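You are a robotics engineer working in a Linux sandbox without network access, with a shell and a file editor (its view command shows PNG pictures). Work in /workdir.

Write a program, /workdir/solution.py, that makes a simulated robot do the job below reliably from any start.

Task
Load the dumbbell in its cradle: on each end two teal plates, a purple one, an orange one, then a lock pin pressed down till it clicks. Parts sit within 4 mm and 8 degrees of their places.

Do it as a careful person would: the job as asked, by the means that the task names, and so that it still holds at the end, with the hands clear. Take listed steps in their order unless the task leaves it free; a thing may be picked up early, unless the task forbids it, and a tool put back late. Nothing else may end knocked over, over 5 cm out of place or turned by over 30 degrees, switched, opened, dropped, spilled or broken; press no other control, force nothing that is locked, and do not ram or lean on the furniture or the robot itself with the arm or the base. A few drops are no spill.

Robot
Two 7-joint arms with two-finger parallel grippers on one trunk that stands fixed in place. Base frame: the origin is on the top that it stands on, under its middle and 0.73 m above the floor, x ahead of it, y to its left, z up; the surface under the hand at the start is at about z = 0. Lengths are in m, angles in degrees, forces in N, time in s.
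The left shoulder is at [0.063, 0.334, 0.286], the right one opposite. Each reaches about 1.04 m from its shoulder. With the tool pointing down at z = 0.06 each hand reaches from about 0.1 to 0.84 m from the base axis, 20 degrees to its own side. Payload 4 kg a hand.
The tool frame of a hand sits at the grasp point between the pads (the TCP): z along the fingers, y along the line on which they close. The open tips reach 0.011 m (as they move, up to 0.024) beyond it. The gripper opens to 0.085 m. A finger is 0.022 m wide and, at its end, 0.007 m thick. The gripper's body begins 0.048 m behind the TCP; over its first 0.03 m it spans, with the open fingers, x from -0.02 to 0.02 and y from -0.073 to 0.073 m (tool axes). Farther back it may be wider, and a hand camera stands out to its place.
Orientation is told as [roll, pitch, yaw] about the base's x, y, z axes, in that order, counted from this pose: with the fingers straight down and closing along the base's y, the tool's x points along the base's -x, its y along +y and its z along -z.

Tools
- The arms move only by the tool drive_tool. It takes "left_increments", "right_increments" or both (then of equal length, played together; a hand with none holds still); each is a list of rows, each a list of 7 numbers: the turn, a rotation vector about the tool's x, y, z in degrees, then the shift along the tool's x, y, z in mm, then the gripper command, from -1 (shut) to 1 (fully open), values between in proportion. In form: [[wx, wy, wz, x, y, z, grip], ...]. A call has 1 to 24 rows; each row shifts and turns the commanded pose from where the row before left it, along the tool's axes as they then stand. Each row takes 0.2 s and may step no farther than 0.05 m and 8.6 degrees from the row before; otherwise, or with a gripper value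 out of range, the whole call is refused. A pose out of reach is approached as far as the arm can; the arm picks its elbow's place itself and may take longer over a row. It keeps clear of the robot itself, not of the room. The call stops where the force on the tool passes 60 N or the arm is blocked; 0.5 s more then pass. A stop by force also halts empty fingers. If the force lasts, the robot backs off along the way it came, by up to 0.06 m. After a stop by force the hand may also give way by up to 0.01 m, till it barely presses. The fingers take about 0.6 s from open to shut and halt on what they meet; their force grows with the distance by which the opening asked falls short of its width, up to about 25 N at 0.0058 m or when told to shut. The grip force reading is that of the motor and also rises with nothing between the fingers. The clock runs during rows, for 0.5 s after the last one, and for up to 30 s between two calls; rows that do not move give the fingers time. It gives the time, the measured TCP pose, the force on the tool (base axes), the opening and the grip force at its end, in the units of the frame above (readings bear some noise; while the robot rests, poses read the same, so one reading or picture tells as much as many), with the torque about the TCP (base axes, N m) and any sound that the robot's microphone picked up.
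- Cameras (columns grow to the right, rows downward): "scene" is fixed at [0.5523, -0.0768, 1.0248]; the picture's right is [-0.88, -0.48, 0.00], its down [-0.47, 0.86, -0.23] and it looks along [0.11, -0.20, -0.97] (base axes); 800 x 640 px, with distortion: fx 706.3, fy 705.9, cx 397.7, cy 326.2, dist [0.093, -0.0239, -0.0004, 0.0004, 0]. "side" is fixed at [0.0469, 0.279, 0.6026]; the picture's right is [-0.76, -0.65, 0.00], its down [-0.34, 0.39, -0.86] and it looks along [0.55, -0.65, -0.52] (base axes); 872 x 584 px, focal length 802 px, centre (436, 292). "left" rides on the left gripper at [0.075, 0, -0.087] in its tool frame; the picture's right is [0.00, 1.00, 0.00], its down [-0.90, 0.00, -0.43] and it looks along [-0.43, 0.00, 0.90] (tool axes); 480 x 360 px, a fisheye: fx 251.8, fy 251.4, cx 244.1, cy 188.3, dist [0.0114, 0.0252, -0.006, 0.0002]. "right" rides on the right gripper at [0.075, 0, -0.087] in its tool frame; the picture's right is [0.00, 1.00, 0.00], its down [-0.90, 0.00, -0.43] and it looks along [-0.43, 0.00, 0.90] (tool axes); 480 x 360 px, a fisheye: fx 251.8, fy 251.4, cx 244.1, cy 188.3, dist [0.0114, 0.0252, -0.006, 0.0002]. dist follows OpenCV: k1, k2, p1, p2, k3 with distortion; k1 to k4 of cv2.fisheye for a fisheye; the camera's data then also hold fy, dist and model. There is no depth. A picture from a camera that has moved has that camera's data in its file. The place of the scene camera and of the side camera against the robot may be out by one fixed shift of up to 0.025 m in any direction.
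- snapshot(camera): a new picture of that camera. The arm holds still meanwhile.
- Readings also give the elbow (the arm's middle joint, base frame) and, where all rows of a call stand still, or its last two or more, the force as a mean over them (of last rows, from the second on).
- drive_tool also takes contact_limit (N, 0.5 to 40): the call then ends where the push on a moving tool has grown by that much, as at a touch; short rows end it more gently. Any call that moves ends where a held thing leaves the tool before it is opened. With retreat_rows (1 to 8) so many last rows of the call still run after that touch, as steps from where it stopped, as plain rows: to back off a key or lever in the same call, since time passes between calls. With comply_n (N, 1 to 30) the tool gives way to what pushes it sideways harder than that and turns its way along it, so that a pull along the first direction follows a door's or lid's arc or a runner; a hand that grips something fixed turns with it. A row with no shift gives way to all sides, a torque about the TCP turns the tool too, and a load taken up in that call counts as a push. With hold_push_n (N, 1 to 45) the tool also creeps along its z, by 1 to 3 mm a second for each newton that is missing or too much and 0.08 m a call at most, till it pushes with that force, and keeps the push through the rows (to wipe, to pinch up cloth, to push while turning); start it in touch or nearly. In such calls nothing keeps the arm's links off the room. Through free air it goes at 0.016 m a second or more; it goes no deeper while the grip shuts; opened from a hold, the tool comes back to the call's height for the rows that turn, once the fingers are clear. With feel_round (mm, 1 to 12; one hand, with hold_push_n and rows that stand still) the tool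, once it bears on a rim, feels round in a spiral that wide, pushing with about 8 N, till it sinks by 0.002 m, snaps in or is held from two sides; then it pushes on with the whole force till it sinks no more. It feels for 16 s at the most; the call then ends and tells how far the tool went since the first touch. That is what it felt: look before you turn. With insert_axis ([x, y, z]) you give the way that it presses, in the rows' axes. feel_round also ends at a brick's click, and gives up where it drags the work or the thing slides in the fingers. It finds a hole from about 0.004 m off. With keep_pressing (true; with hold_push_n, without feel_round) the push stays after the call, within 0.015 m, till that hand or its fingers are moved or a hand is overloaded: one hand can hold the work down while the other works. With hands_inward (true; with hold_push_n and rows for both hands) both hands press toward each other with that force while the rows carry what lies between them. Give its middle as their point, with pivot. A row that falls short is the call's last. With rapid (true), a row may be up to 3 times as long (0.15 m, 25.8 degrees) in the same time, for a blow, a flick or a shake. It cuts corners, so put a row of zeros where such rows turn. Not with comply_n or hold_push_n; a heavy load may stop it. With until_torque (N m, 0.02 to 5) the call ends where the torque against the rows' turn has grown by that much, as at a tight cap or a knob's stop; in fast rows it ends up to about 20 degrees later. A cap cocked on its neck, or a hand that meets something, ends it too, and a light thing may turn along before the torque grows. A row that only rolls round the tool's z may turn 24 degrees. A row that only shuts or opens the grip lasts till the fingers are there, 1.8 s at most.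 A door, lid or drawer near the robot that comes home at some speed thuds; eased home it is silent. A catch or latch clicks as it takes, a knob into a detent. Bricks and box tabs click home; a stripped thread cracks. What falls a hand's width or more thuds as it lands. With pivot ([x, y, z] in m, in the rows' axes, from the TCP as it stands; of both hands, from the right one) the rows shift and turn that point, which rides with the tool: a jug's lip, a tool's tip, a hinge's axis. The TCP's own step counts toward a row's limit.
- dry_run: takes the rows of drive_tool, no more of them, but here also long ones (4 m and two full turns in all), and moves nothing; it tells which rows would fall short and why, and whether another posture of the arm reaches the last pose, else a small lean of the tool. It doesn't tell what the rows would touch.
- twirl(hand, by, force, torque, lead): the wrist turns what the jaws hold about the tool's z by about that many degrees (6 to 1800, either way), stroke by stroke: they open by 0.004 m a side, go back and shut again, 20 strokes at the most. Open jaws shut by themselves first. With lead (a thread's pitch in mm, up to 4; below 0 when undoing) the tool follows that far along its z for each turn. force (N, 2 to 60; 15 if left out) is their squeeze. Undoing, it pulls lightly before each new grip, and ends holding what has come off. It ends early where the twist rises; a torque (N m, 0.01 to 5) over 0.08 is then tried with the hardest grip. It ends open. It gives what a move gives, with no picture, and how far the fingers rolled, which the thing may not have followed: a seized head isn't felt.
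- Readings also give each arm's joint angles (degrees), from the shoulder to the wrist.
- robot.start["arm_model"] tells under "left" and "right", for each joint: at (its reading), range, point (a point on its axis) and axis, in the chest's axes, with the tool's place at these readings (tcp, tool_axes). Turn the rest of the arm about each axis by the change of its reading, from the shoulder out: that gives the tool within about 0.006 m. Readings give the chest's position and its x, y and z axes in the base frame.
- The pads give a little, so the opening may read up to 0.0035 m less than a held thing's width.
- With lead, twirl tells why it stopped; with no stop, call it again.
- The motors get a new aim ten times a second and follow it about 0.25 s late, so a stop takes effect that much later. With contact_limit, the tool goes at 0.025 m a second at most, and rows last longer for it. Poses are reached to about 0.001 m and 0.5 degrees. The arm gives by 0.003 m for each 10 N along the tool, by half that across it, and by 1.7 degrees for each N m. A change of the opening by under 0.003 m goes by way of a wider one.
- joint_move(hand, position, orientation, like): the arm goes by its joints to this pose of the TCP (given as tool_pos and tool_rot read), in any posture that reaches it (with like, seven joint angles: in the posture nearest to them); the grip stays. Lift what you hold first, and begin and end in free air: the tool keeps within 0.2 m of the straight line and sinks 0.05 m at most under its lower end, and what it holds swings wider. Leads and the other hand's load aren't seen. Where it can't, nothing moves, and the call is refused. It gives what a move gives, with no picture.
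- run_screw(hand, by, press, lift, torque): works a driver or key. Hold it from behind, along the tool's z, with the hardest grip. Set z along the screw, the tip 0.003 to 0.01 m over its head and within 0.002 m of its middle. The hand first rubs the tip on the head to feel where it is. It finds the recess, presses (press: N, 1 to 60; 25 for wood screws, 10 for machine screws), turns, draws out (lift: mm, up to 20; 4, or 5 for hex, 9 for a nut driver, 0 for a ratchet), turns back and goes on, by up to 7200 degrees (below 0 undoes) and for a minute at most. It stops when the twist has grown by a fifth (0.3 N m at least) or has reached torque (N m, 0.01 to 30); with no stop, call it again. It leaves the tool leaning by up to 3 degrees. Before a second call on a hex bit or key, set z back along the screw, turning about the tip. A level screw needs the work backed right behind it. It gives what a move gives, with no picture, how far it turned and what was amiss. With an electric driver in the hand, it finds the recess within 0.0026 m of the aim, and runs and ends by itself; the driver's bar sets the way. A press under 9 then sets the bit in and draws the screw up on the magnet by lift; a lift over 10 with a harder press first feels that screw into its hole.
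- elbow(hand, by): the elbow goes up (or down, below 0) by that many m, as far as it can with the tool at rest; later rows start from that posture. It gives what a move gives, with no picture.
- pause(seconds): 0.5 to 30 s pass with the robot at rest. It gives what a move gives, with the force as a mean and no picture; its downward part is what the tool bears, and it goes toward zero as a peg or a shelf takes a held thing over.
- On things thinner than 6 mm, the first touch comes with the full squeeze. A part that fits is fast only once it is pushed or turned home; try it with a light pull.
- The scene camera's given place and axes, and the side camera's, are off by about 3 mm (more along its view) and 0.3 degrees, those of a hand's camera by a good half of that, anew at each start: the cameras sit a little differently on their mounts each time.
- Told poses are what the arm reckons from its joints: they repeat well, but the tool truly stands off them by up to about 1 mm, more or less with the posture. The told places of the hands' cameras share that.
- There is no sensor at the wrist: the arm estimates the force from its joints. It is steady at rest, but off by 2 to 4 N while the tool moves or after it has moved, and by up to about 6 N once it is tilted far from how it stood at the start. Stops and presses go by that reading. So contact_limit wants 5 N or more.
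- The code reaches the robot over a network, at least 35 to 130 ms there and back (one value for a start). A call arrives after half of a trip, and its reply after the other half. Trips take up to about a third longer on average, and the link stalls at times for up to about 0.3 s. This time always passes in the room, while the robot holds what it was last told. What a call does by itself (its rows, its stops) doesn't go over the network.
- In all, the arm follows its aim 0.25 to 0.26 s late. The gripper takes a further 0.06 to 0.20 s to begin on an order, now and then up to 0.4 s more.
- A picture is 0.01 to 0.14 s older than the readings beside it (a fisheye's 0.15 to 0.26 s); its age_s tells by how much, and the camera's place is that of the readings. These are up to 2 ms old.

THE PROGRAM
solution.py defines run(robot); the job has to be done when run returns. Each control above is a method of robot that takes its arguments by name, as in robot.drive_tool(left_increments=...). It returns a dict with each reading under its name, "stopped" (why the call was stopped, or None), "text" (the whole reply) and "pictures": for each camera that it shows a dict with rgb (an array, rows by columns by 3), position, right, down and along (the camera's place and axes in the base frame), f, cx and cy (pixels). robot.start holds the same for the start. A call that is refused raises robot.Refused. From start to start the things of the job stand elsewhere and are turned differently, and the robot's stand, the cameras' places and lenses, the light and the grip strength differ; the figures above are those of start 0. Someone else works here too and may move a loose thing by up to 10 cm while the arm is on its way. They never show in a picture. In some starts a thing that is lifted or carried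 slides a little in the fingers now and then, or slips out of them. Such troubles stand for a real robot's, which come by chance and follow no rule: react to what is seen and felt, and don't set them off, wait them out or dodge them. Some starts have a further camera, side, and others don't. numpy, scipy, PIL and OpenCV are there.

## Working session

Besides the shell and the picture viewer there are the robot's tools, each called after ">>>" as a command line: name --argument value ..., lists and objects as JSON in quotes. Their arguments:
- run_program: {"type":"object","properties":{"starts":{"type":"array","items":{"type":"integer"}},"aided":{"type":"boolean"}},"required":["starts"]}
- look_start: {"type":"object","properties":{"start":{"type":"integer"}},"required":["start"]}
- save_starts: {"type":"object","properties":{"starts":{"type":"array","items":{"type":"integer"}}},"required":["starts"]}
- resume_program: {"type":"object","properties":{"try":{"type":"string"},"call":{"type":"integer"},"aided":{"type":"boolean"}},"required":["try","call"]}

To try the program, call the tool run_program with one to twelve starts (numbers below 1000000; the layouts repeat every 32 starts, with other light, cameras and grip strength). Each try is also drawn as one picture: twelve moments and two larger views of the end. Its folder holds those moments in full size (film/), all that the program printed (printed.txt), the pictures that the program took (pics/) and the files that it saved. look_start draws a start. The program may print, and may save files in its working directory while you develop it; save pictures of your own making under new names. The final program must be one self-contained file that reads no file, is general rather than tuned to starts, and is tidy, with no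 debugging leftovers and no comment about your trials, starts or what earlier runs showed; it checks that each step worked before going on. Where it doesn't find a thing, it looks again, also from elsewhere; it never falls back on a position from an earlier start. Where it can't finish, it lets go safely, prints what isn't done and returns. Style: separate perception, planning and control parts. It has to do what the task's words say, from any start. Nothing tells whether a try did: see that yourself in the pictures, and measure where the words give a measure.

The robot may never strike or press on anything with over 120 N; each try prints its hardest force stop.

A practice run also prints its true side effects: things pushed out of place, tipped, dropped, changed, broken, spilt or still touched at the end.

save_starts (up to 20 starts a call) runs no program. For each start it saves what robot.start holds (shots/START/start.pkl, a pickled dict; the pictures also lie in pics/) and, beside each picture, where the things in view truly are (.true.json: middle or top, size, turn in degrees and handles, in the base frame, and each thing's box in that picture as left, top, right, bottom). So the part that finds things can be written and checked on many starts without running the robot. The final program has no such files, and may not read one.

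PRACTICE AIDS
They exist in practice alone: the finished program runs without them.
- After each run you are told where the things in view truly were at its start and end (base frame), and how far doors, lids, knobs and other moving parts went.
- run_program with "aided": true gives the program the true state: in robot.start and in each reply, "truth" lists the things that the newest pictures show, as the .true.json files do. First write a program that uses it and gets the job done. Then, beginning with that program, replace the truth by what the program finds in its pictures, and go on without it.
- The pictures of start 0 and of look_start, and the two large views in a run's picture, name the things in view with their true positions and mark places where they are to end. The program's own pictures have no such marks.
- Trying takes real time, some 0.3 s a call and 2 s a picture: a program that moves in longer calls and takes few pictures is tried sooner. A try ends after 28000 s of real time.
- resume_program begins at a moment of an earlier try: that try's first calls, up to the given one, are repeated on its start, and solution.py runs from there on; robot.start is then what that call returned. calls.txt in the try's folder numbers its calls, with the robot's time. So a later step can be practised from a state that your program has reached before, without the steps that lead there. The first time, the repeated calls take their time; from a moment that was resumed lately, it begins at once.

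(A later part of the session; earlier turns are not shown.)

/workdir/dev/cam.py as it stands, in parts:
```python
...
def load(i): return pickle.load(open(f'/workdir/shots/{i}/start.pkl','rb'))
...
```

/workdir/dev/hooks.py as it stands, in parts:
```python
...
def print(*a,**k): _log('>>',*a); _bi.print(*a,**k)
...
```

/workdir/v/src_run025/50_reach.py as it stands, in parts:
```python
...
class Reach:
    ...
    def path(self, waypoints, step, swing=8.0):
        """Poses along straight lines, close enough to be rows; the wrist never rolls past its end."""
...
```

```bash
cd /workdir; export OMP_NUM_THREADS=1; cp /tmp/a.py dev/t_slips.py; python3 /tmp/a.py | grep "^026"; for s in 265 259; do grep -B8 -A2 -m1 "held thing left" runs/026_start$s/log.txt | cut -c1-220; done; grep -B22 -A2 -m1 "held thing left" runs/026_start264/log.txt | cut -c1-220; cat src/52_grasps.py
```

```text
026_start259 orange held 4.9s at [ 244. -328.   96.] last move [ 12. -92.  -0.] rot [-7.6, -32.8, -89.1] ->  (array([  70., -184.,    4.]), 96.0, 0)
026_start264 teal held 5.6s at [ 786. -371.  117.] last move [ -15. -144.   -2.] rot [4.4, -2.1, -91.3] ->  (array([70., 57.,  6.]), -79.0, 0)
026_start264 teal held 1.2s at [ 871. -341.   50.] last move [ 1. -1. 19.] rot [0.0, 45.0, -135.0] ->  None
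026_start264 teal held 0.0s at [ 830. -302.   35.] last move [-0. -2.  4.] rot [-0.3, 44.9, -135.4] ->  None
026_start264 teal held 1.4s at [ 831. -302.   52.] last move [ 1. -2. 21.] rot [0.1, 45.0, -134.7] ->  None
026_start264 teal held 1.3s at [ 854. -290.   55.] last move [ 2. -2. 24.] rot [0.3, 45.2, 165.3] ->  (array([ -2., -32.,   6.]), -80.0, 0)
026_start264 teal held 1.2s at [ 827. -335.   48.] last move [ 1.  1. 17.] rot [-0.1, 45.1, 135.0] ->  None
026_start264 teal held 1.2s at [ 871. -345.   50.] last move [ 2. -1. 18.] rot [0.1, 45.4, -149.9] ->  None
026_start264 teal held 1.3s at [ 881. -339.   53.] last move [ 1. -0. 22.] rot [0.0, 44.9, -134.9] ->  (array([-17.,  27.,   6.]), -73.0, 0)
026_start264 teal held 1.3s at [ 864. -340.   56.] last move [ 2.  1. 25.] rot [-0.2, 45.4, -164.7] ->  None
026_start264 teal held 1.3s at [ 877. -337.   54.] last move [ 2. -1. 23.] rot [0.3, 45.0, -134.8] ->  None
026_start264 teal held 1.1s at [ 866. -340.   49.] last move [ 1. -2. 18.] rot [0.0, 45.4, -150.3] ->  None
026_start264 teal held 1.2s at [ 834. -305.   55.] last move [ 2. -1. 24.] rot [0.4, 45.2, -120.0] ->  None
026_start264 teal held 1.2s at [ 874. -286.   53.] last move [ 1.  1. 21.] rot [-0.1, 45.2, 135.1] ->  None
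026_start265 orange held 4.7s at [ 262. -342.  100.] last move [  18. -112.   -1.] rot [-9.5, -21.5, -86.8] ->  (array([  -38., -1396.,  -702.]), 88.0, 90)
    confirm orange True a0.97/65 moved [-0.2, -0.7, -0.0] 0.2deg err [0.3, -0.5, 0.6] tilt 90
  [194] drive 15 {'contact_limit': 10} t 351.2 [243.0, -229.8, 70.6] [-0.2, -30.1, -90.7] F [0.8, -1.0, -0.1] gap 23.5 0.1 q [54, 33, 0, 131, 24, 44, 14] 
    feel short -1.1
  [195] drive 1  t 352.3 [243.2, -229.7, 70.7] [-0.1, -30.1, -90.7] F [1.0, -0.8, -0.4] gap 7.9 26.7 q [54, 33, 0, 131, 24, 44, 14] 
  [196] drive 6  t 354.1 [243.9, -229.3, 100.9] [-0.2, -30.1, -90.7] F [-1.5, -0.4, -2.2] gap 7.9 26.7 q [53, 28, -1, 130, 23, 50, 17] 
  [197] shot 43 right
    confirm orange True a1.00/58 moved [0.4, 0.3, 0.2] 0.2deg err [-0.1, -0.5, -0.7] tilt 90
    confirm rack True a0.88/270 moved [0.5, -0.1, -0.0] 0.1deg err [0.7, -0.9, -0.0] tilt 0
  [198] drive 24  t 357.0 [262.4, -341.6, 100.3] [-9.5, -21.5, -86.8] F [-0.5, -1.6, -1.2] gap 0.0 21.4 q [24, 21, 2, 137, 25, 41, 48] stopped in row 10 (right hand): the held thing left the tool; the commanded pose is n
>> Setback: the right arm was stopped: stopped in row 10 (right hand): the held thing left the tool; the commanded pose is now the measured one.
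  [199] drive 1  t 358.1 [262.3, -341.5, 100.2] [-9.6, -21.6, -86.8] F [-0.4, -1.8, -0.6] gap 7.9 0.0 q [24, 22, 2, 137, 25, 41, 48] 
    confirm orange True a0.86/65 moved [0.8, 1.9, -0.0] 0.1deg err [0.7, 1.7, -0.4] tilt 90
  [239] drive 15 {'contact_limit': 10} t 436.3 [232.7, -235.4, 66.2] [0.0, -40.0, -94.1] F [2.0, 0.0, 0.2] gap 23.5 0.0 q [54, 40, -5, 126, 26, 54, 5] 
    feel short -1.0
  [240] drive 1  t 437.5 [232.7, -235.4, 66.2] [0.0, -40.0, -94.1] F [0.9, -2.0, 0.3] gap 7.9 39.4 q [54, 40, -5, 126, 26, 54, 5] 
  [241] drive 6  t 439.5 [232.9, -235.4, 96.3] [0.0, -39.9, -94.1] F [3.1, 0.1, -1.0] gap 7.9 38.8 q [53, 36, -6, 125, 24, 59, 7] 
  [242] shot 52 right
    confirm orange True a1.00/55 moved [0.3, -0.9, 1.5] 0.2deg err [0.4, 0.7, 0.9] tilt 90
    confirm rack True a0.87/288 moved [0.9, -0.5, -0.0] 0.1deg err [0.4, -1.1, -0.0] tilt 0
  [243] drive 24  t 442.4 [244.5, -327.6, 95.8] [-7.6, -32.8, -89.1] F [2.7, -0.6, -1.9] gap 0.0 31.7 q [34, 28, -3, 137, 31, 47, 23] stopped in row 10 (right hand): the held thing left the tool; the commanded pose is no
>> Setback: the right arm was stopped: stopped in row 10 (right hand): the held thing left the tool; the commanded pose is now the measured one.
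  [244] drive 1  t 443.4 [244.5, -327.5, 95.8] [-7.6, -32.8, -89.1] F [1.3, 0.5, 0.3] gap 7.9 0.0 q [34, 28, -3, 137, 31, 47, 23] 
    feel short -1.0
  [142] drive 1  t 261.8 [672.1, -216.2, 41.1] [0.1, -0.2, 176.1] F [1.4, 1.9, 0.3] gap 24.1 25.2 q [9, 58, -3, 64, 3, 59, -16] 
  [143] drive 11 {'contact_limit': 30} t 264.6 [629.9, -198.6, 41.0] [0.0, 0.6, 175.1] F [6.0, -1.7, 0.1] gap 24.1 25.8 q [11, 52, -3, 75, 3, 52, -20] 
    feel short 3.8
  [144] drive 1  t 266.0 [629.8, -198.7, 40.9] [-0.1, 0.6, 175.1] F [0.6, 0.1, 0.4] gap 38.7 0.1 q [11, 52, -3, 75, 3, 52, -20] 
  [145] drive 7  t 267.9 [626.4, -195.9, 100.8] [-0.1, 0.1, 175.6] F [0.3, 0.4, -0.3] gap 38.7 0.2 q [12, 48, -3, 73, 3, 59, -20] 
  [146] shot 32 right
    confirm rack True a0.75/171 moved [-0.0, -2.0, -0.0] 1.5deg err [-0.7, -0.7, -0.0] tilt 0
STEP Transfer teal [809.8, -214.8, 54.0] -> bar y265 l21|y270 l11 short 23 cost 2.5 cpu 32
  [147] drive 2  t 269.4 [625.5, -195.7, 155.2] [-0.1, 0.1, 175.6] F [0.9, -0.5, -1.7] gap 38.7 0.2 q [12, 44, -3, 69, 2, 67, -19] 
  [148] drive 14  t 272.8 [792.2, -251.3, 155.9] [5.4, 19.9, -93.6] F [-0.5, -1.0, 1.2] gap 41.6 0.0 q [-8, 68, -29, 26, 8, 81, 82] 
  [149] elbow 0 {'hand': 'right', 'by': 0.2} t 274.1 [792.3, -250.9, 155.8] [5.3, 19.9, -93.7] F [0.1, -2.1, 1.3] gap 41.6 0.1 q [-6, 67, -19, 26, -2, 81, 85] 
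  [150] drive 4  t 275.4 [792.4, -250.9, 156.1] [5.3, 19.9, -93.7] F [0.2, -2.2, 1.6] gap 41.6 0.1 q [-6, 67, -19, 26, -2, 81, 84] 
  [151] shot 33 right
    confirm teal True a0.96/99 moved [1.1, 0.6, 0.0] 0.3deg err [-0.1, -0.2, 0.1] tilt 90
  [152] drive 15 {'contact_limit': 10} t 279.1 [802.0, -226.9, 89.4] [5.3, 19.9, -93.3] F [-0.2, -0.1, 0.6] gap 41.6 0.0 q [-4, 72, -19, 28, -1, 75, 85] 
    feel short -0.8
  [153] drive 1  t 280.3 [802.3, -226.8, 90.4] [5.3, 19.9, -93.2] F [-0.2, -0.1, 1.2] gap 11.6 25.7 q [-4, 72, -19, 28, -1, 75, 85] 
  [154] drive 6  t 282.1 [801.7, -226.9, 118.9] [5.2, 19.7, -93.3] F [1.4, -0.4, -5.1] gap 11.6 25.7 q [-3, 70, -19, 24, -1, 79, 84] 
  [155] shot 34 right
    confirm teal True a0.98/93 moved [0.1, -0.3, 0.8] 0.2deg err [-0.9, -0.4, 0.2] tilt 96
    confirm rack True a0.88/176 moved [-0.3, -0.3, -0.0] 0.3deg err [-1.0, -1.1, -0.0] tilt 0
  [156] drive 16  t 285.9 [786.5, -371.0, 116.7] [4.4, -2.1, -91.3] F [0.2, 0.5, 0.4] gap 0.0 18.8 q [-4, 68, -9, 25, 10, 82, 89] stopped in row 14 (right hand): the held thing left the tool; the commanded pose is now th
>> Setback: the right arm was stopped: stopped in row 14 (right hand): the held thing left the tool; the commanded pose is now the measured one.
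  [157] drive 1  t 287.1 [786.6, -370.3, 116.6] [4.4, -2.1, -91.3] F [0.4, 0.8, -0.1] gap 8.1 0.1 q [-4, 68, -9, 25, 10, 82, 89] 
# ======================================================================================
# Planning, part 2: how things are gripped and where they go
# ======================================================================================

FINGER_HALF_WIDTH = 11 * MM
RELEASE_PLAY = 7 * MM
BORE_DIPS = (6 * MM, 4.5 * MM)          # deeper in a bore, the slanted edges of a pad wedge the plate off it


@dataclasses.dataclass(eq=False)
class Grasp:
    stance: np.ndarray                  # the tool in the thing's frame as it lies
    hold: np.ndarray                    # the same once the pads have closed
    width: float
    opening: float
    cost: float

    def holding(self, thing, tool):
        """The grasp for the thing as it now sits in the tool."""
        hold = inverse(thing.frame) @ tool
        return dataclasses.replace(self, stance=hold, hold=hold)


def pinches(thing, centre, closing, approach, width, seats, cost=0.0, settled=None):
    """Grasps whose pads close along one direction while the fingers point along another.

    A seat is: how far (mm) the pads' middle stands beside the centre, how far their tips reach
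    past it, and a cost. `settled` is the frame into which the closing pads tip the thing.
    """
    settled = thing.frame if settled is None else settled
    for (side, depth, seat_cost), flip in itertools.product(seats, (1, -1)):
        axes = axes_from(approach, flip * closing)
        tool = pose(centre + axes @ [flip * side * MM, 0, depth * MM - finger_reach(width)], axes)
        stance, hold = inverse(thing.frame) @ tool, inverse(settled) @ tool
        swing = 2 * np.linalg.norm(stance[:3, 3] - hold[:3, 3])
        for play, play_cost in ((15 * MM, 0), (9 * MM, 1)):
            yield Grasp(stance, hold, width, min(width + play + swing, FULL_OPENING), cost + seat_cost + play_cost)


def corner_pinches(thing, centre, closing, lean, width, places, up=Z):
    """Grasps from above, leant about the closing direction, that bring a corner of the pads low.

    A place is: how far (mm) that corner lies under the centre, how far ahead of it, and a cost.
    """
    up = unit(up - (up @ closing) * closing)
    sine, cosine = np.sin(np.radians(lean)), np.cos(np.radians(lean))
    corner = np.sign(lean) * FINGER_HALF_WIDTH / MM
    seats = [(dip * sine - corner - ahead * cosine, dip * cosine + ahead * sine, cost) for dip, ahead, cost in places]
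    return pinches(thing, centre, closing, sine * np.cross(closing, up) - cosine * up, width, seats)


def face_grasps(plate):
    """By the faces, clear of the bore.

    The pads straighten a plate that leans a little, which frees it in its pocket, or tip it to reach it.
    """
    radius, lean = PLATE_RADIUS[plate.kind], 90 - angle_between(plate.axis, Z)
    straightening = lean if abs(lean) < 14 else 0
    seats = [(0, -14.5, 0)] + [(0, overlap - radius / MM, 4) for overlap in (17, 11) if radius / MM - overlap > 17]
    for tip in (0, -5, 5):
        settled = turned(plate.frame, np.cross(Z, plate.axis), straightening + tip, plate.position - radius * Z)
        axis = settled[:3, 0]
        for spin in range(-50, 51, 10):
            yield from pinches(plate, settled[:3, 3], axis, turn(axis, spin) @ -axes_along(axis)[:, 2],
                               PLATE_THICKNESS[plate.kind], seats, abs(tip) / 2, settled)


def rim_grasps(plate):
    """Across the rim."""
    radius, half = PLATE_RADIUS[plate.kind], PLATE_THICKNESS[plate.kind] / MM / 2
    flat = abs(plate.axis[2]) > 0.95
    places = [(half - 2.7, 0, 9), (half - 1.4, 0, 8)] if flat else [(9, 0, 8)]
    for spin, lean in itertools.product(range(0, 360, 15 if flat else 180), (0, 25, 35, 45)):
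        closing = turn(plate.axis, spin) @ axes_along(plate.axis)[:, 1]
        yield from corner_pinches(plate, plate.position, closing, lean, 2 * radius, places)


def bore_grasps(plate):
    """From the rim to the bore, into which one finger dips a corner."""
    radius, half = PLATE_RADIUS[plate.kind], PLATE_THICKNESS[plate.kind] / 2
    for dip, spin, lean in itertools.product(BORE_DIPS, range(0, 360, 15), (-45, 45)):
        inner = np.sqrt(BORE_RADIUS ** 2 - dip ** 2)
        closing = turn(plate.axis, spin) @ axes_along(plate.axis)[:, 1]
        yield from corner_pinches(plate, plate.position + (radius + inner) / 2 * closing, closing, lean,
                                  radius - inner, [((dip - half) / MM, 0, 12)], plate.axis * plate.axis[2])


def plate_grasps(plate):
    if abs(plate.axis[2]) < 0.85:
        yield from face_grasps(plate)
    if abs(plate.axis[2]) > 0.5:
        yield from bore_grasps(plate)
    if 2 * PLATE_RADIUS[plate.kind] < FULL_OPENING:
        yield from rim_grasps(plate)


def bar_grasps(bar):
    """By the handle, from any side of it, or else by one of the square blocks."""
    seats = [(side, depth, cost + abs(side) / 9) for side in (0, -9, 9, -18, 18)
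             for depth, cost in ((16, 0), (11, 0.5), (7.5, 1.5), (5, 3))]
    for spin in range(-65, 66, 5):
        _, across, up = (turn(bar.axis, spin) @ axes_along(bar.axis)).T
        yield from pinches(bar, bar.position, across, -up, 2 * HANDLE_RADIUS, seats)
    for along, quarter in itertools.product((-35, 35, -38, 38), range(4)):
        _, across, up = (turn(bar.axis, 90 * quarter) @ bar.frame[:3, :3]).T
        if up[2] > 0.8:
            yield from pinches(bar, bar.position + along * MM * bar.axis, across, -up, BAR_BLOCK, [(0, 9, 6)])


def upright_pin_grasps(pin):
    """By its head."""
    seats = [(side, depth, cost) for side in (-4.5, 4.5) for depth, cost in ((11, 0), (5.5, 0.5))]
    for yaw, lean in itertools.product(range(0, 180, 15), (0, -7, 7, -15, 15)):
        closing = turn(pin.axis, yaw) @ pin.frame[:3, 1]
        yield from pinches(pin, pin.position, closing, turn(closing, lean) @ pin.axis, 2 * PIN_RADIUS, seats)


def inverted_pin_grasps(pin):
    """By its shaft, aslant, so that it can be laid down."""
    for yaw in range(0, 360, 15):
        closing = turn(pin.axis, yaw) @ pin.frame[:3, 1]
        yield from pinches(pin, pin.position + 24 * MM * pin.axis, closing, turn(closing, 40) @ -pin.axis,
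                           2 * SHAFT_RADIUS, [(side, 4, 0) for side in (-6.5, 6.5)])


def lying_pin_grasps(pin):
    """Lengthwise, or by its head with the corners of the pads."""
    for middle, width, depth, cost in ((PIN_SHAFT / 2, PIN_HEAD + PIN_SHAFT, 6, 2), (0, PIN_HEAD, -4, 5)):
        for spin in (0, -20, 20, -40, 40, -55, 55):
            approach = turn(pin.axis, spin) @ -axes_along(pin.axis)[:, 2]
            yield from pinches(pin, pin.position + middle * pin.axis, pin.axis, approach, width,
                               [(side, depth, cost + abs(side) / 5 + abs(spin) / 10) for side in (0, -5, 5, -8, 8)])
    for roll, lean in itertools.product((0, -15, 15, -30, 30), (-50, -30, -15, 0, 15, 30, 40, 50, 60)):
        closing = turn(pin.axis, roll) @ axes_along(pin.axis)[:, 1]
        places = [(dip, ahead, 6 - dip + abs(ahead) / 3 + abs(roll) / 15) for dip in (6, 3.5) for ahead in (0, -4, 4)]
        yield from corner_pinches(pin, pin.position, closing, lean, 2 * PIN_RADIUS, places)


def pin_grasps(pin):
    if is_upright(pin):
        return upright_pin_grasps(pin)
    return inverted_pin_grasps(pin) if angle_between(pin.axis, Z) < 30 else lying_pin_grasps(pin)


def rack_grasps(rack):
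    """By the block at its end."""
    for lean in (0, -15, 15, -30, 30):
        yield from pinches(rack, apply(rack.frame, RACK_HOLE) - 12 * MM * Z, rack.frame[:3, 1],
                           turn(rack.frame[:3, 1], lean) @ -Z, RACK_BLOCK, [(0, 9, 0), (0, 3, 1)])


def grasps_for(thing):
    return {"bar": bar_grasps, "pin": pin_grasps, "rack": rack_grasps}.get(thing.kind, plate_grasps)(thing)


def rough_grasps_for(thing):
    """A pin's head from any side. That will do to drag the pin, but leaves unknown how it sits."""
    if thing.kind == "pin":
        for yaw, lean in itertools.product(range(0, 360, 15), (0, 20, 35, 50, 60)):
            places = [(dip, ahead, 12 - dip - ahead / 3) for dip in (5, 1) for ahead in (0, -4)]
            yield from corner_pinches(thing, thing.position, heading(yaw), lean, 2 * PIN_RADIUS + 2 * MM, places)


@dataclasses.dataclass(eq=False)
class Berth:
    """Where a thing goes."""

    host: Thing
    seats: list                         # the frames that will do, in the host's frame
    inward: np.ndarray                  # the way in, in the host's frame
    lead: float                         # how far before its seat the thing is lined up
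    slack: float                        # how far short of its seat the hand may plan to let go
    grace: float = MM                   # how much shorter still will do if the way in is blocked
    force: float = 8                    # the push at which it counts as blocked
    pace: float = 3 * MM                # the length of a row on the way in

    def frame(self, seat, short=0.0):
        return self.host.frame @ shifted(seat, -short * self.inward)

    def nudged(self, seat, hold, nudge):
        """The seat moved across the way in (mm): first as a thing can shift between the pads, then crosswise."""
        first = np.cross((seat @ hold)[:3, 1], self.inward)
        first = unit(first) if np.linalg.norm(first) > 0.5 else Z
        return shifted(seat, (nudge[0] * first + nudge[1] * np.cross(first, self.inward)) * MM)

    def resting(self, seat, short):
        """Where a thing comes to rest that is let go short of its seat."""
        if self.host.kind != "bar":
            return self.frame(seat)
        return shifted(self.frame(seat, short), -PLATE_SAG * abs(self.inward[0]) * Z)


def spun(position, directions, step):
    """Frames at a position with x along each direction, at all spins about it."""
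    return [pose(position, turn(direction, spin) @ axes_along(direction))
            for direction in directions for spin in range(0, 360, step)]


def cradle_berth(cradle, rolls=(0,)):
    """The cradle's notches. A bar that is rolled sits higher in them."""
    rise = 7 * MM if any(rolls) else 0
    seats = [pose((SEAT_HEIGHT + rise) * Z, turn(Z, yaw) @ turn(X, roll)) for yaw in (0, 180) for roll in rolls]
    return Berth(cradle, seats, -Z, 28 * MM, 10 * MM - rise / 2)


def sleeve_berth(bar, end, index):
    """A plate's place. Its bore has the play to go on a little askew, which lets the hand reach farther."""
    middle, thickness = plate_place(index), PLATE_THICKNESS[LOADING_ORDER[index]]
    room = BAR_END - middle
    directions = [side * turn(Y, tilt) @ X for tilt in ((0, -3.5) if end > 0 else (0,)) for side in (1, -1)]
    return Berth(bar, spun(end * middle * X, directions, 10), -end * X,
                 room + thickness / 2 + 9 * MM, min(room - thickness / 2 - 3 * MM, 28 * MM), force=15)


def hole_berth(bar, end):
    """Short of the catch: a push on that would rock the bar and shake the plates loose."""
    rise = 10 * MM
    return Berth(bar, spun(pin_mouth(end) + (PIN_HEAD / 2 + rise) * Z, [-Z], 15), -Z,
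                 PIN_SHAFT - rise + 8 * MM, 3 * MM, grace=8 * MM, pace=1.2 * MM)


def block_berth(rack):
    return Berth(rack, spun(RACK_HOLE + PIN_HEAD / 2 * Z, [-Z], 15), -Z,
                 PIN_SHAFT + 8 * MM, 15 * MM, grace=3 * MM, force=6, pace=MM)


def bench_berth(seats):
    return Berth(BENCH, seats, -Z, 25 * MM, 4 * MM)
```

View /workdir/runs/026_start265/film.png

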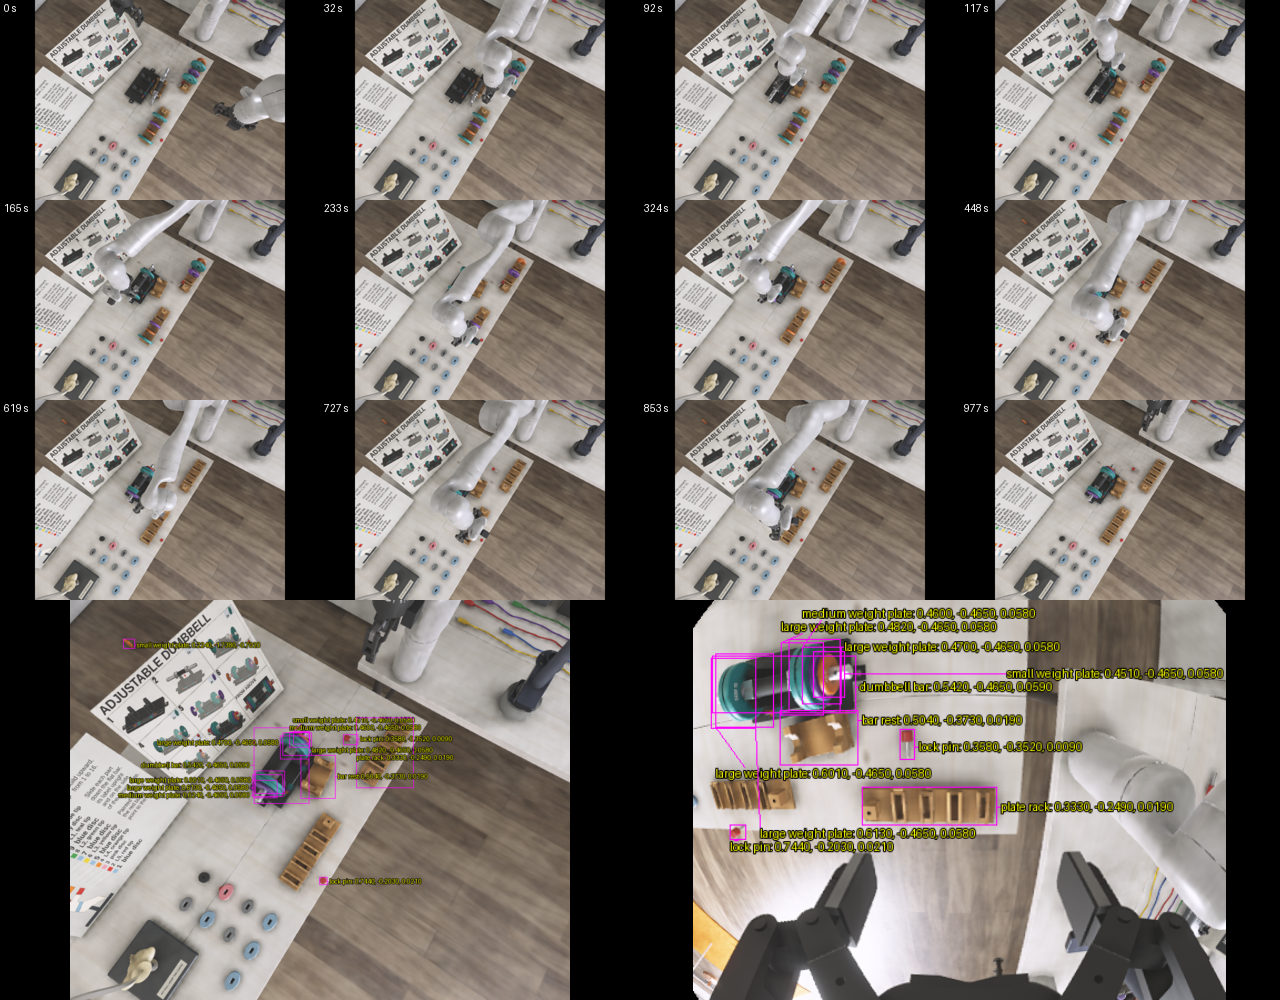

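```bash
cd /workdir; export OMP_NUM_THREADS=1; cat > dev/t_slides.py <<'EOF'
import re,glob,os,sys,numpy as np,collections
# per transfer: slides seen in the held checks, and drops
for d in sorted(sum((glob.glob('/workdir/runs/%s*'%r) for r in sys.argv[1:]),[])):
    if not os.path.exists(d+'/log.txt'): continue
    L=open(d+'/log.txt').read().split('\n');out=[]
    kind=None;held=False;n=0
    for l in L:
        if l.startswith('STEP'):
            kind=l.split()[2] if 'Transfer' in l else None;held=False;n=0;head=l;
            if kind: out.append([kind[:2] if kind in('pin','purple') else kind[0]])
        if not kind: continue
        m=re.search(r'drive (\d+) (\{.*?\})? t ([\d.]+) (\[.*?\]) (\[.*?\]) F .*? gap ([\d.]+) ([\d.]+)',l)
        if m:
            if 'held thing left' in l: out[-1].append('DROP%d@%s'%(n,re.search(r'row (\d+)',l).group(1)));kind=None;continue
            held=float(m.group(7))>10
        m=re.search(r'confirm (\w+) (\w+) .* moved (\[.*?\]) ([\d.]+)deg',l)
        if m and held and m.group(1)==kind:
            v=eval(m.group(3));n+=1
            if np.linalg.norm(v)>3.5: out[-1].append('%d:%.0f/z%.0f'%(n,np.linalg.norm(v),v[2]))
    if any(len(o)>1 for o in out): print(os.path.basename(d),' '.join(o[0] if len(o)==1 else o[0]+'('+' '.join(o[1:])+')' for o in out[:22]))
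EOF
python3 dev/t_slides.py 013 014 016 017 021 022 024 025 026
```

```text
013_start4 b t(1:22/z-22) t t t pu pu o o(1:9/z-9) pi pi
013_start5 pi b t t t t pu(DROP0@1) pu pu(DROP1@1)
013_start7 b t t t t pu pu o o(1:7/z-6) pi pi
014_start17 pi pi b t t t(1:18/z-18 DROP1@8) t t pu pu
014_start19 pi pi b t t t t(1:5/z-4) pu pu o o pi pi
014_start22 b t(2:16/z-16) t t t pu pu o o pi pi
016_start20 pi(1:6/z-5) b t(2:6/z-6) t(1:25/z-24 DROP1@3) t(2:4/z-4) t t pu pu o o pi pi
017_start17 pi pi(DROP1@8) b t t t t t(2:6/z-6) pu pu o o pi pi pi pi pi pi
017_start18 b(1:6/z-6 2:6/z-6) b(DROP1@1) b b t t t t pu(2:4/z-4) pu o o o(DROP2@7)
017_start25 pi b t(1:20/z-20 2:20/z-20) t t pi t pu pu o o pi pi pi pi
017_start26 b t t t t pu pu o o(1:14/z-14) pi pi
017_start28 b t t t(2:4/z-4) t pu pu o(2:4/z-4) o pi pi
017_start29 pi b t t t t pu pu(2:4/z-4) o(DROP1@3) o o pi pi(DROP1@15)
017_start8 pi b(DROP1@2) b t t t t(1:4/z-4 2:4/z-2) pu pu(DROP0@6) pu(DROP2@2)
021_start10 t(2:6/z-6) t
021_start17 pi pi b t t t t pu pu o o pi pi pi(1:29/z-29) pi pi pi pi
021_start18 b(2:6/z-6) b(2:4/z-4) t t t(1:27/z-27 2:7/z-7 3:10/z-10 DROP3@11) t t(DROP0@1) t t(DROP0@6) t t(1:9/z-9 DROP1@2) t
021_start29 pi b t(2:6/z-6) t t t pu pu(DROP0@6) pu o o pi pi
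021_start5 pi b(DROP1@12) b t t t t pu pu o(DROP0@6) o o pi pi
021_start8 pi b t(1:26/z-26 2:25/z-25 DROP2@10) t t t t pu pu(2:9/z-8) pu o(2:6/z-6) o pi pi
022_start131 b b t(2:8/z-8) t t t(2:4/z-4) pu pu o o pi pi
022_start136 pi b t t t t(DROP1@12) t pu pu o o pi pi
022_start138 pi b t(1:22/z-22 2:22/z-22) t t t pu pu o(1:5/z-5 2:5/z-4) o pi pi pi pi pi
022_start139 pi b t(1:19/z-19 DROP1@15) t(DROP0@4) t t t t t pu(2:6/z-6) pu o o pi pi
022_start145 pi pi b t t t t pu pu o o pi pi(1:14/z-14) pi
022_start146 b(2:6/z-6) b t t t t pu pu o o pi pi
022_start150 b t t t(DROP1@18) t(1:23/z-23 2:22/z-22) t pu pu o(DROP1@17) o(DROP1@1) o o o pi pi
022_start160 pi pi b t t t t t pu pu o o pi pi pi(2:6/z-6) pi
024_start224 pi pi b t t t t t pu pu o o pi pi pi(2:5/z-5 3:5/z-5) pi
024_start238 b b t t t(DROP1@16) t t pu pu o o o o pi pi
024_start240 b t t(DROP1@14) t t t pu pu o o o pi pi pi
024_start241 b b b b(2:4/z-3) b t t t(2:4/z3) t(3:4/z-3) pi(DROP1@13) pu(1:4/z3 2:4/z3) o t t t(2:7/z-7 3:8/z-8) b
024_start242 b(2:8/z-8) b t t t t pu pu o o pi pi
024_start243 pi pi(1:5/z-5) b t t t t pu pu o o pi pi
024_start244 pi b b t t t t(1:5/z-5 2:5/z-5) pu pu o o o pi pi
025_start241 pi pi b t t t t pu pu o o pi(1:17/z-17) pi pi
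025_start247 b t t t t(2:5/z-5) pu pu o o(DROP1@10) pi
025_start251 pi b t t(DROP1@3) t t t(DROP0@6) t pu pu o o pi pi
025_start255 pi b t t t t pu pu o o pi pi(1:10/z-10) pi
026_start256 pi pi b t t t t pu pu o o(1:4/z4) pi(1:6/z-6) pi pi pi pi
026_start259 b b t t t(1:5/z-5 2:7/z-6) t pu pu o(DROP1@10) o o o pi pi
026_start260 b t t t(2:5/z-5) t(3:18/z-17) pu pu o o pi pi
026_start262 b t t t t pu pu o o pi pi(1:6/z-6) pi
026_start264 pi b t t t t(DROP1@14) t(DROP0@4) t(DROP0@1) t(DROP0@4) t(DROP0@4) t(DROP0@3) t t t(DROP0@3) t t(DROP0@4) t(DROP0@4) t(DROP0@4) t(DROP0@3) t(DROP0@4) t(DROP0@4)
026_start265 b t t t t pu pu o(DROP1@10) o pi
```

```bash
cd /workdir; python3 - <<'EOF'
import json,glob
T=json.load(open(glob.glob('/workdir/shots/0/pics/*scene.true.json')[0]))
T=T if isinstance(T,list) else T.get('things',T)
for x in T:
    if any(k in x['name'] for k in ('weight','pin','rack','rest','bar','cradle')): print({k:v for k,v in x.items() if k not in('box',)})
EOF
for r in 026_start259 022_start150; do echo $r; grep "STEP\|drive 1 .*gap [0-9.]* [1-4][0-9]\." runs/$r/log.txt | cut -c1-150 | tail -22; done; echo; grep "STEP\|drive 1 .*gap [0-9.]* [1-4][0-9]\.\|feel short" runs/026_start264/log.txt | cut -c1-150 | tail -42
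```

```text
{'name': 'dumbbell bar', 'centre': [0.557, -0.305, 0.032], 'size': [0.246, 0.04, 0.04], 'yaw': 178.0, 'tilt': 0, 'foot_top_z': [0.012, 0.052]}
{'name': 'large weight plate', 'centre': [0.317, -0.225, 0.054], 'size': [0.088, 0.088, 0.012], 'yaw': -88.0, 'tilt': 90, 'foot_top_z': [0.01, 0.098]}
{'name': 'large weight plate', 'centre': [0.407, -0.222, 0.054], 'size': [0.088, 0.088, 0.012], 'yaw': -88.0, 'tilt': 90, 'foot_top_z': [0.01, 0.098]}
{'name': 'medium weight plate', 'centre': [0.362, -0.224, 0.044], 'size': [0.069, 0.069, 0.01], 'yaw': -88.0, 'tilt': 90, 'foot_top_z': [0.01, 0.079]}
{'name': 'small weight plate', 'centre': [0.272, -0.227, 0.037], 'size': [0.055, 0.055, 0.008], 'yaw': -88.0, 'tilt': 90, 'foot_top_z': [0.01, 0.065]}
{'name': 'large weight plate', 'centre': [0.69, -0.207, 0.054], 'size': [0.088, 0.088, 0.012], 'yaw': -94.0, 'tilt': 90, 'foot_top_z': [0.01, 0.098]}
{'name': 'large weight plate', 'centre': [0.825, -0.216, 0.054], 'size': [0.088, 0.088, 0.012], 'yaw': -94.0, 'tilt': 90, 'foot_top_z': [0.01, 0.098]}
{'name': 'medium weight plate', 'centre': [0.735, -0.21, 0.044], 'size': [0.069, 0.069, 0.01], 'yaw': -94.0, 'tilt': 90, 'foot_top_z': [0.01, 0.079]}
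{'name': 'small weight plate', 'centre': [0.78, -0.213, 0.037], 'size': [0.055, 0.055, 0.008], 'yaw': -94.0, 'tilt': 90, 'foot_top_z': [0.01, 0.065]}
{'name': 'lock pin', 'centre': [0.47, -0.407, 0.021], 'size': [0.018, 0.018, 0.042], 'yaw': -102.0, 'tilt': 91, 'foot_top_z': [0.012, 0.031]}
{'name': 'lock pin', 'centre': [0.621, -0.384, 0.021], 'size': [0.018, 0.018, 0.042], 'yaw': -18.0, 'tilt': 91, 'foot_top_z': [0.012, 0.031]}
{'name': 'bar rest', 'centre': [0.557, -0.305, 0.019], 'size': [0.11, 0.06, 0.037], 'yaw': 178.0, 'tilt': 0, 'foot_top_z': [0.0, 0.037]}
{'name': 'plate rack', 'centre': [0.362, -0.224, 0.019], 'size': [0.22, 0.06, 0.038], 'yaw': -178.0, 'tilt': 0, 'foot_top_z': [0.0, 0.038]}
026_start259
  [216] drive 1  t 395.1 [713.1, -250.3, 82.4] [-0.7, 0.0, -82.9] F [1.0, 0.1, 3.4] gap 9.9 38.4 q [2, 61, -12, 49, 11, 72, 85] 
  [219] drive 1  t 398.2 [713.2, -249.8, 116.5] [-0.7, 0.0, -82.9] F [1.2, -0.5, -1.2] gap 9.9 38.8 q [3, 59, -13, 46, 11, 76, 85] 
STEP Stroke purple [643.5, -415.3, 58.0]  cpu 35
STEP Transfer orange [229.9, -262.1, 37.6] -> bar y266 l40|y270 l0 short 20 cost 0.0 cpu 35
  [240] drive 1  t 437.5 [232.7, -235.4, 66.2] [0.0, -40.0, -94.1] F [0.9, -2.0, 0.3] gap 7.9 39.4 q [54, 40, -5, 126, 26, 54, 5] 
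STEP Transfer orange [313.7, -512.4, 4.1] -> bench y255 l45|y73 l52 short 0 cost 13.0 cpu 44
  [274] drive 1  t 495.9 [334.6, -509.3, 28.0] [-0.2, -44.9, -104.8] F [0.0, -0.4, 1.0] gap 16.7 38.6 q [21, 51, 21, 129, 55, 32, 16] 
STEP Transfer orange [318.8, -415.7, 27.7] -> bar y149 l10|y270 l5 short 20 cost 0.0 cpu 45
  [293] drive 1  t 529.3 [324.5, -418.6, 65.5] [0.3, -10.4, 149.0] F [1.4, -1.3, 1.3] gap 7.9 38.6 q [-27, 29, -9, 126, 4, 35, -16] 
STEP Stroke orange [428.3, -415.2, 58.0]  cpu 46
STEP Transfer orange [756.5, -245.0, 37.6] -> bar y277 l0|y270 l0 short 20 cost 0.0 cpu 46
  [317] drive 1  t 570.6 [756.2, -244.4, 76.2] [0.0, -0.2, -83.0] F [1.6, 1.0, 1.5] gap 7.9 38.8 q [6, 69, -5, 31, 5, 80, 88] 
STEP Stroke orange [650.3, -415.1, 58.0]  cpu 47
STEP Transfer pin [704.5, -334.1, 33.6] -> bar y255 l1|y180 l0 short 0 cost 0.0 cpu 48
  [339] drive 1  t 609.6 [703.5, -339.0, 45.7] [1.0, 0.7, -104.8] F [-0.8, -0.2, 1.0] gap 18.0 38.6 q [-2, 59, -1, 59, 1, 61, 76] 
STEP Transfer pin [475.9, -214.2, 34.3] -> bar y225 l6|y180 l7 short 0 cost 0.0 cpu 49
  [356] drive 1  t 641.9 [477.4, -212.4, 47.5] [0.1, 6.2, -134.9] F [1.7, 0.5, 0.9] gap 17.6 38.5 q [13, 36, 0, 114, -7, 25, 38] 
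STEP Stroke pin [433.3, -415.1, 82.5]  cpu 51
STEP Stroke pin [644.4, -414.9, 93.5]  cpu 51
  [381] drive 1 {'contact_limit': 35} t 689.9 [650.0, -415.0, 108.9] [-0.1, 0.1, -179.8] F [-2.8, 0.6, 8.9] gap 0.0 28.7 q [-1, 49, 16, 69, -14, 64, 1
STEP Haul rack [711.3, -251.2, -0.0]  cpu 51
  [388] drive 1  t 701.0 [622.4, -261.5, 40.3] [-0.1, 0.0, -173.0] F [2.3, -0.3, 1.2] gap 24.0 38.6 q [14, 51, 13, 80, -13, 51, 10] 
022_start150
  [240] drive 1  t 443.5 [252.5, -206.6, 71.1] [0.1, -30.1, -83.9] F [-1.6, 2.0, 3.9] gap 8.0 38.1 q [55, 33, -3, 128, 28, 46, 14] 
STEP Transfer orange [250.4, -345.7, 4.1] -> bench y150 l45|y103 l52 short 0 cost 13.0 cpu 43
  [273] drive 1  t 502.1 [248.2, -366.6, 28.8] [-0.1, -45.0, 150.2] F [-0.3, 0.8, 3.6] gap 17.6 37.5 q [-16, 51, 8, 115, -12, 60, 4] 
  [276] drive 1  t 505.1 [248.2, -366.7, 67.3] [0.0, -45.0, 150.1] F [-1.1, 1.2, 1.8] gap 17.6 38.1 q [-15, 45, 9, 115, -11, 66, 3] 
STEP Transfer orange [274.6, -385.9, 4.1] -> bench y135 l45|y257 l52 short 0 cost 13.0 cpu 49
  [308] drive 1  t 560.1 [293.6, -378.9, 28.7] [-0.1, -45.0, 135.1] F [-1.2, 0.4, 2.9] gap 17.2 37.7 q [-21, 52, 10, 108, -20, 66, 1] 
  [311] drive 1  t 563.0 [293.4, -379.2, 67.0] [-0.2, -44.9, 135.2] F [-1.9, 0.6, 0.0] gap 17.2 38.1 q [-21, 47, 10, 109, -19, 70, 0] 
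STEP Transfer orange [280.1, -334.4, 27.6] -> bar y180 l30|y270 l5 short 20 cost 0.0 cpu 50
  [325] drive 1  t 587.2 [298.0, -334.8, 61.7] [0.1, -29.9, -179.4] F [-0.7, 2.8, 2.8] gap 8.0 38.7 q [-2, 38, -3, 117, 3, 55, -2] 
STEP Stroke orange [431.4, -414.3, 58.0]  cpu 50
STEP Transfer orange [764.0, -219.6, 37.7] -> bar y269 l20|y270 l0 short 20 cost 0.0 cpu 50
  [349] drive 1  t 627.3 [764.0, -232.0, 74.0] [-0.1, 20.1, -90.2] F [-2.0, 0.4, -0.2] gap 8.0 37.8 q [-6, 72, -23, 30, 2, 78, 88] 
STEP Stroke orange [654.2, -414.4, 58.0]  cpu 51
STEP Transfer pin [391.3, -322.3, 33.7] -> bar y225 l8|y180 l7 short 0 cost 0.0 cpu 51
  [373] drive 1  t 668.2 [388.6, -324.6, 47.1] [0.0, -7.7, -135.0] F [-1.1, 2.3, 2.1] gap 17.6 38.1 q [15, 33, 13, 123, -4, 31, 45] 
STEP Transfer pin [749.4, -282.5, 34.7] -> bar y165 l7|y180 l7 short 0 cost 0.0 cpu 53
  [389] drive 1  t 696.1 [751.6, -283.1, 47.5] [1.8, 6.9, 165.3] F [-1.3, 0.8, 0.8] gap 18.1 37.6 q [15, 64, 26, 52, -22, 62, -10] 
STEP Stroke pin [436.5, -414.1, 82.7]  cpu 54
  [405] drive 1  t 724.8 [432.4, -411.4, 110.3] [8.0, -0.1, 179.9] F [-1.9, 1.1, 1.8] gap 0.0 30.1 q [13, 27, 26, 117, -6, 37, 15] 
STEP Stroke pin [646.6, -414.3, 93.4]  cpu 54
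  [413] drive 1 {'contact_limit': 35} t 738.2 [652.2, -413.9, 109.2] [0.1, 0.2, -179.9] F [-2.4, 1.0, 9.5] gap 0.0 27.9 q [3, 50, 23, 69, -19, 64, 21]
  [414] drive 1  t 739.0 [652.1, -413.8, 109.3] [0.1, 0.1, -179.9] F [-1.7, 0.3, 4.0] gap 0.0 27.8 q [3, 50, 23, 69, -19, 65, 20] 

STEP Transfer teal [853.4, -312.8, 5.8] -> bench y225 l45|y66 l47 short 0 cost 13.0 cpu 45
    feel short -0.8
  [219] drive 1  t 394.3 [829.6, -302.4, 34.6] [-0.3, 44.9, -135.4] F [0.0, -1.0, 4.3] gap 0.0 21.1 q [-21, 68, -20, 62, -38, 33, 91] stopped in row 1
STEP Transfer teal [854.6, -314.4, 5.8] -> bench y225 l45|y66 l47 short 0 cost 13.0 cpu 51
    feel short -0.9
  [248] drive 1  t 446.6 [830.3, -301.0, 31.0] [0.1, 45.1, -134.5] F [3.0, -0.1, 4.0] gap 34.5 25.6 q [-20, 69, -20, 62, -40, 33, 93] 
STEP Transfer teal [854.0, -315.5, 5.8] -> bench y165 l45|y66 l47 short 0 cost 13.0 cpu 58
    feel short -0.4
  [276] drive 1  t 497.7 [852.7, -288.2, 31.0] [0.4, 45.0, 165.4] F [1.1, 1.6, 2.1] gap 33.5 25.6 q [24, 65, 28, 75, -19, 4, -16] 
STEP Transfer teal [850.9, -321.6, 5.8] -> bench y135 l45|y60 l45 short 3 cost 13.0 cpu 62
    feel short -0.3
  [308] drive 1  t 550.4 [825.8, -335.7, 31.0] [-0.2, 44.9, 134.7] F [0.6, 0.0, 0.7] gap 34.5 26.5 q [28, 70, 34, 64, 17, 30, -80] 
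STEP Transfer teal [850.5, -321.4, 5.8] -> bench y120 l45|y60 l45 short 3 cost 13.0 cpu 69
    feel short -0.4
  [339] drive 1  t 604.2 [823.4, -328.0, 34.1] [-0.1, 45.3, 120.0] F [1.6, 0.9, 3.7] gap 0.0 15.8 q [22, 74, 17, 45, 34, 56, -96] 
STEP Transfer teal [861.3, -316.6, 5.8] -> bench y210 l45|y60 l45 short 0 cost 13.0 cpu 76
    feel short -0.7
  [370] drive 1  t 657.4 [868.6, -343.2, 34.4] [-0.2, 45.3, -150.1] F [-0.5, 0.9, 7.4] gap 0.0 20.8 q [-22, 70, -24, 62, -30, 21, 75] 
STEP Transfer teal [861.3, -315.4, 5.8] -> bench y210 l45|y60 l45 short 0 cost 13.0 cpu 80
    feel short -0.4
  [401] drive 1  t 708.7 [868.9, -343.6, 32.2] [0.2, 45.1, -149.8] F [2.1, -0.4, 2.4] gap 33.1 25.9 q [-23, 70, -27, 62, -24, 20, 71] 
STEP Transfer teal [859.8, -315.7, 5.8] -> bench y120 l45|y60 l45 short 0 cost 13.0 cpu 86
    feel short 0.7
  [433] drive 1  t 764.8 [832.7, -322.1, 34.2] [-0.2, 45.0, 119.8] F [0.1, -0.1, 5.2] gap 0.0 16.6 q [22, 76, 20, 40, 29, 58, -93] 
STEP Transfer teal [866.2, -313.1, 5.8] -> bench y225 l45|y60 l45 short 0 cost 13.0 cpu 92
    feel short -0.7
  [463] drive 1  t 814.1 [880.2, -338.7, 30.9] [0.0, 44.9, -135.0] F [1.3, -0.6, 2.1] gap 34.5 25.9 q [-16, 76, -8, 42, -43, 47, 87] 
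STEP Transfer teal [862.6, -311.6, 5.8] -> bench y195 l45|y60 l45 short 0 cost 13.0 cpu 96
    feel short -0.7
  [496] drive 1  t 867.5 [862.4, -340.9, 31.2] [-0.5, 45.0, -165.0] F [3.0, 0.6, 1.7] gap 33.5 25.9 q [-17, 66, -21, 72, -33, 4, 62] 
STEP Transfer teal [860.7, -310.1, 5.8] -> bench y225 l45|y60 l45 short 0 cost 13.0 cpu 102
    feel short -0.0
  [531] drive 1  t 923.8 [874.7, -335.9, 31.5] [-0.3, 45.1, -135.3] F [2.3, -0.1, 0.4] gap 33.5 26.0 q [-15, 74, -5, 45, -49, 47, 90] 
STEP Transfer teal [858.7, -309.8, 5.8] -> bench y210 l45|y60 l45 short 0 cost 13.0 cpu 109
    feel short -0.3
  [562] drive 1  t 976.4 [864.9, -337.8, 31.0] [-0.4, 45.2, -150.4] F [-0.1, 1.1, 0.8] gap 34.5 26.0 q [-19, 68, -17, 63, -44, 22, 84] 
STEP Transfer teal [858.4, -309.5, 5.8] -> bench y240 l45|y66 l47 short 0 cost 13.0 cpu 112
    feel short -1.0
  [595] drive 1  t 1029.7 [832.2, -303.9, 31.0] [-0.1, 44.9, -120.1] F [2.3, -1.3, 2.4] gap 33.5 25.7 q [-18, 75, -13, 43, -38, 56, 96] 
STEP Transfer teal [860.1, -312.0, 5.8] -> bench y135 l45|y66 l47 short 0 cost 13.0 cpu 119
    feel short -1.1
  [627] drive 1  t 1087.6 [873.2, -287.2, 31.5] [0.2, 45.2, 135.2] F [1.4, 0.5, 1.6] gap 33.1 26.1 q [25, 76, 26, 42, 22, 46, -81] 
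```

```bash
cd /workdir; cat dev/x_flat.py; cat dev/x_drop.py
```

```text
# ---- experiment: chord pinch on a flat teal plate ----
def _is_start(robot,starts):
    import pickle
    return any(np.allclose(pickle.load(open('/workdir/shots/%d/start.pkl'%s,'rb'))['right_joint angles'],robot.start['right_joint angles'],atol=.3) for s in starts)
def _locate(job,plate,where):
    for yaw in (200,270,120):
        if not job.worker.look_from([(where*[1,1,0],yaw,10,0.3)]): continue
        T=[x for x in _SHOTS[-1]['truth'] if x['name']=='large weight plate' and x['centre'][2]<.048]
        if T: break
    x=min(T,key=lambda x:np.linalg.norm(x['centre']-where));flat=abs(wrapped(x['tilt'],180))<5
    if flat: plate.frame=pose(x['centre'],axes_along(Z))
    else:
        plate.frame=pose(x['centre'],plate.frame[:3,:3])
        if abs(plate.axis[2])>.1 or not job.scene.confirm(plate,[job.arm.look()]):
            job.scene.forget(plate);job._survey();plate=min(job.scene.of('teal'),key=lambda p:np.linalg.norm(p.position-x['centre']))
    if plate not in job.scene.things: job.scene.things.append(plate)
    _log('LOCATED',_mm(x['centre']),x['tilt'])
    return plate,flat
_work_real=Job._work
def _work_x(self):
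    global UPENDING_LEAN,CHORD_HEIGHT
    if not _is_start(self.robot,XSTARTS): return _work_real(self)
    self._survey();w,ag,sc,arm=self.worker,self.agenda,self.scene,self.arm;c=sc.one('cradle')
    if arm.reply['time_s']>560: ag.setbacks=99;return
    plate=min(sc.of('teal'),key=lambda p:(sc.rack_of(p) is not None,p.position[0]>c.position[0],-p.position[0]))
    spots=apply(c.frame,lattice(range(-270,-219,10),range(0,101,10),[44.3]))
    def room(s): return min(o.clearance(s[None],.1) for o in sc.without(plate))+min(s[0]-.33,0)
    spot=max(spots,key=room);_log('SPOT',_mm(spot),room(spot))
    def first(f): return next(filter(None,(f(ag.planner(m)) for m in MARGINS)),None)
    k=int(np.random.default_rng().integers(6));flat=lies_flat(plate)
    V=[(0,4.5),(24,1.5),(48,4.5),(0,1.5),(24,4.5),(48,1.5)]
    for trial in range(14):
        if arm.reply['time_s']>600: break
        if not flat:
            if np.linalg.norm((plate.position-spot)[:2])>.07: w.perform(first(lambda p:p.transfer(plate,bench_berth(spun(spot,[X,-X,Y,-Y],15)))))
            way=unit(plate.axis*[1,1,0]);way*=np.sign(way@(spot-plate.position)+1e-6)
            step=first(lambda p:p.poke(plate,.03*way));w.perform(step);sc.things.append(plate)
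            plate,flat=_locate(self,plate,plate.position+.045*way)
            if not flat: _log('TRIAL not flat');continue
        UPENDING_LEAN,h=V[(k+trial)%6];CHORD_HEIGHT=h*MM
        if trial==3:
            CHORD_HEIGHT=1.5*MM;name='carry';step=first(lambda p:p.transfer(plate,bench_berth(spun(spot*[1,1,0]+.00575*Z,[Z,-Z],15))))
        else:
            name='lean %d h %.1f'%(UPENDING_LEAN,h);step=first(lambda p:next(p.upendings(plate),[None])[0])
        if step is None: _log('TRIAL',name,'noplan');continue
        try:
            w.perform(step);r='ok'
            flat=lies_flat(plate)
        except Trouble as t:
            r='FAIL '+str(t)[:60];w.put_down();plate,flat=_locate(self,plate,plate.position)
        _log('TRIAL',name,r,'flat' if flat else 'up')
    ag.setbacks=99
Job._work=_work_x
XSTARTS=(1,2,4,10,12,13,16)
# ---- emulated slip-outs (dev only) ----
_DROP={'left':None,'rng':np.random.default_rng(),'budget':{'bar':1,'plate':3,'pinbar':3,'pin':1},'p':{'bar':.5,'plate':.35,'pinbar':.7,'pin':.3}}
_t0=Worker._transfer
def _transfer_x(self,thing,grasp,placement):
    k='plate' if thing.kind in PLATE_RADIUS else 'pinbar' if thing.kind=='pin' and placement.berth.host.kind=='bar' else thing.kind
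    rng=_DROP['rng'];_DROP.update(worker=self,kind=k)
    _DROP['left']=int(rng.integers(2,24 if k=='bar' else 36)) if _DROP['budget'][k] and rng.random()<_DROP['p'][k] else None
    try: return _t0(self,thing,grasp,placement)
    finally: _DROP['left']=None
Worker._transfer=_transfer_x
_d0=Arm._drive
def _drive_x(self,poses,**o):
    k=_DROP['left']
    if k is None or not _DROP['worker'].taken or self.opening>0: return _d0(self,poses,**o)
    if len(poses)<=k:
        _DROP['left']-=len(poses);return _d0(self,poses,**o)
    _DROP['left']=None;_DROP['budget'][_DROP['kind']]-=1
    pre=max(0,k-10)
    if pre: _d0(self,poses[:pre],**o)
    batch=[self.aim,*(poses+poses[-1:]*3)[pre:k+3]];rows=[self._row(a,b) for a,b in zip(batch,batch[1:])]
    for r in rows[k-pre:]: r[6]=2*min(self.gap+.014,.085)/.085-1
    self.reply=self.robot.drive_tool(right_increments=rows,**o);self.aim=self.tool
    _log('>> DROP',_DROP['kind'],np.round(batch[k-pre][:3,3]*1e3).tolist())
    _d0(self,[self.aim]*4)
    return 'emulated slip'
Arm._drive=_drive_x
```

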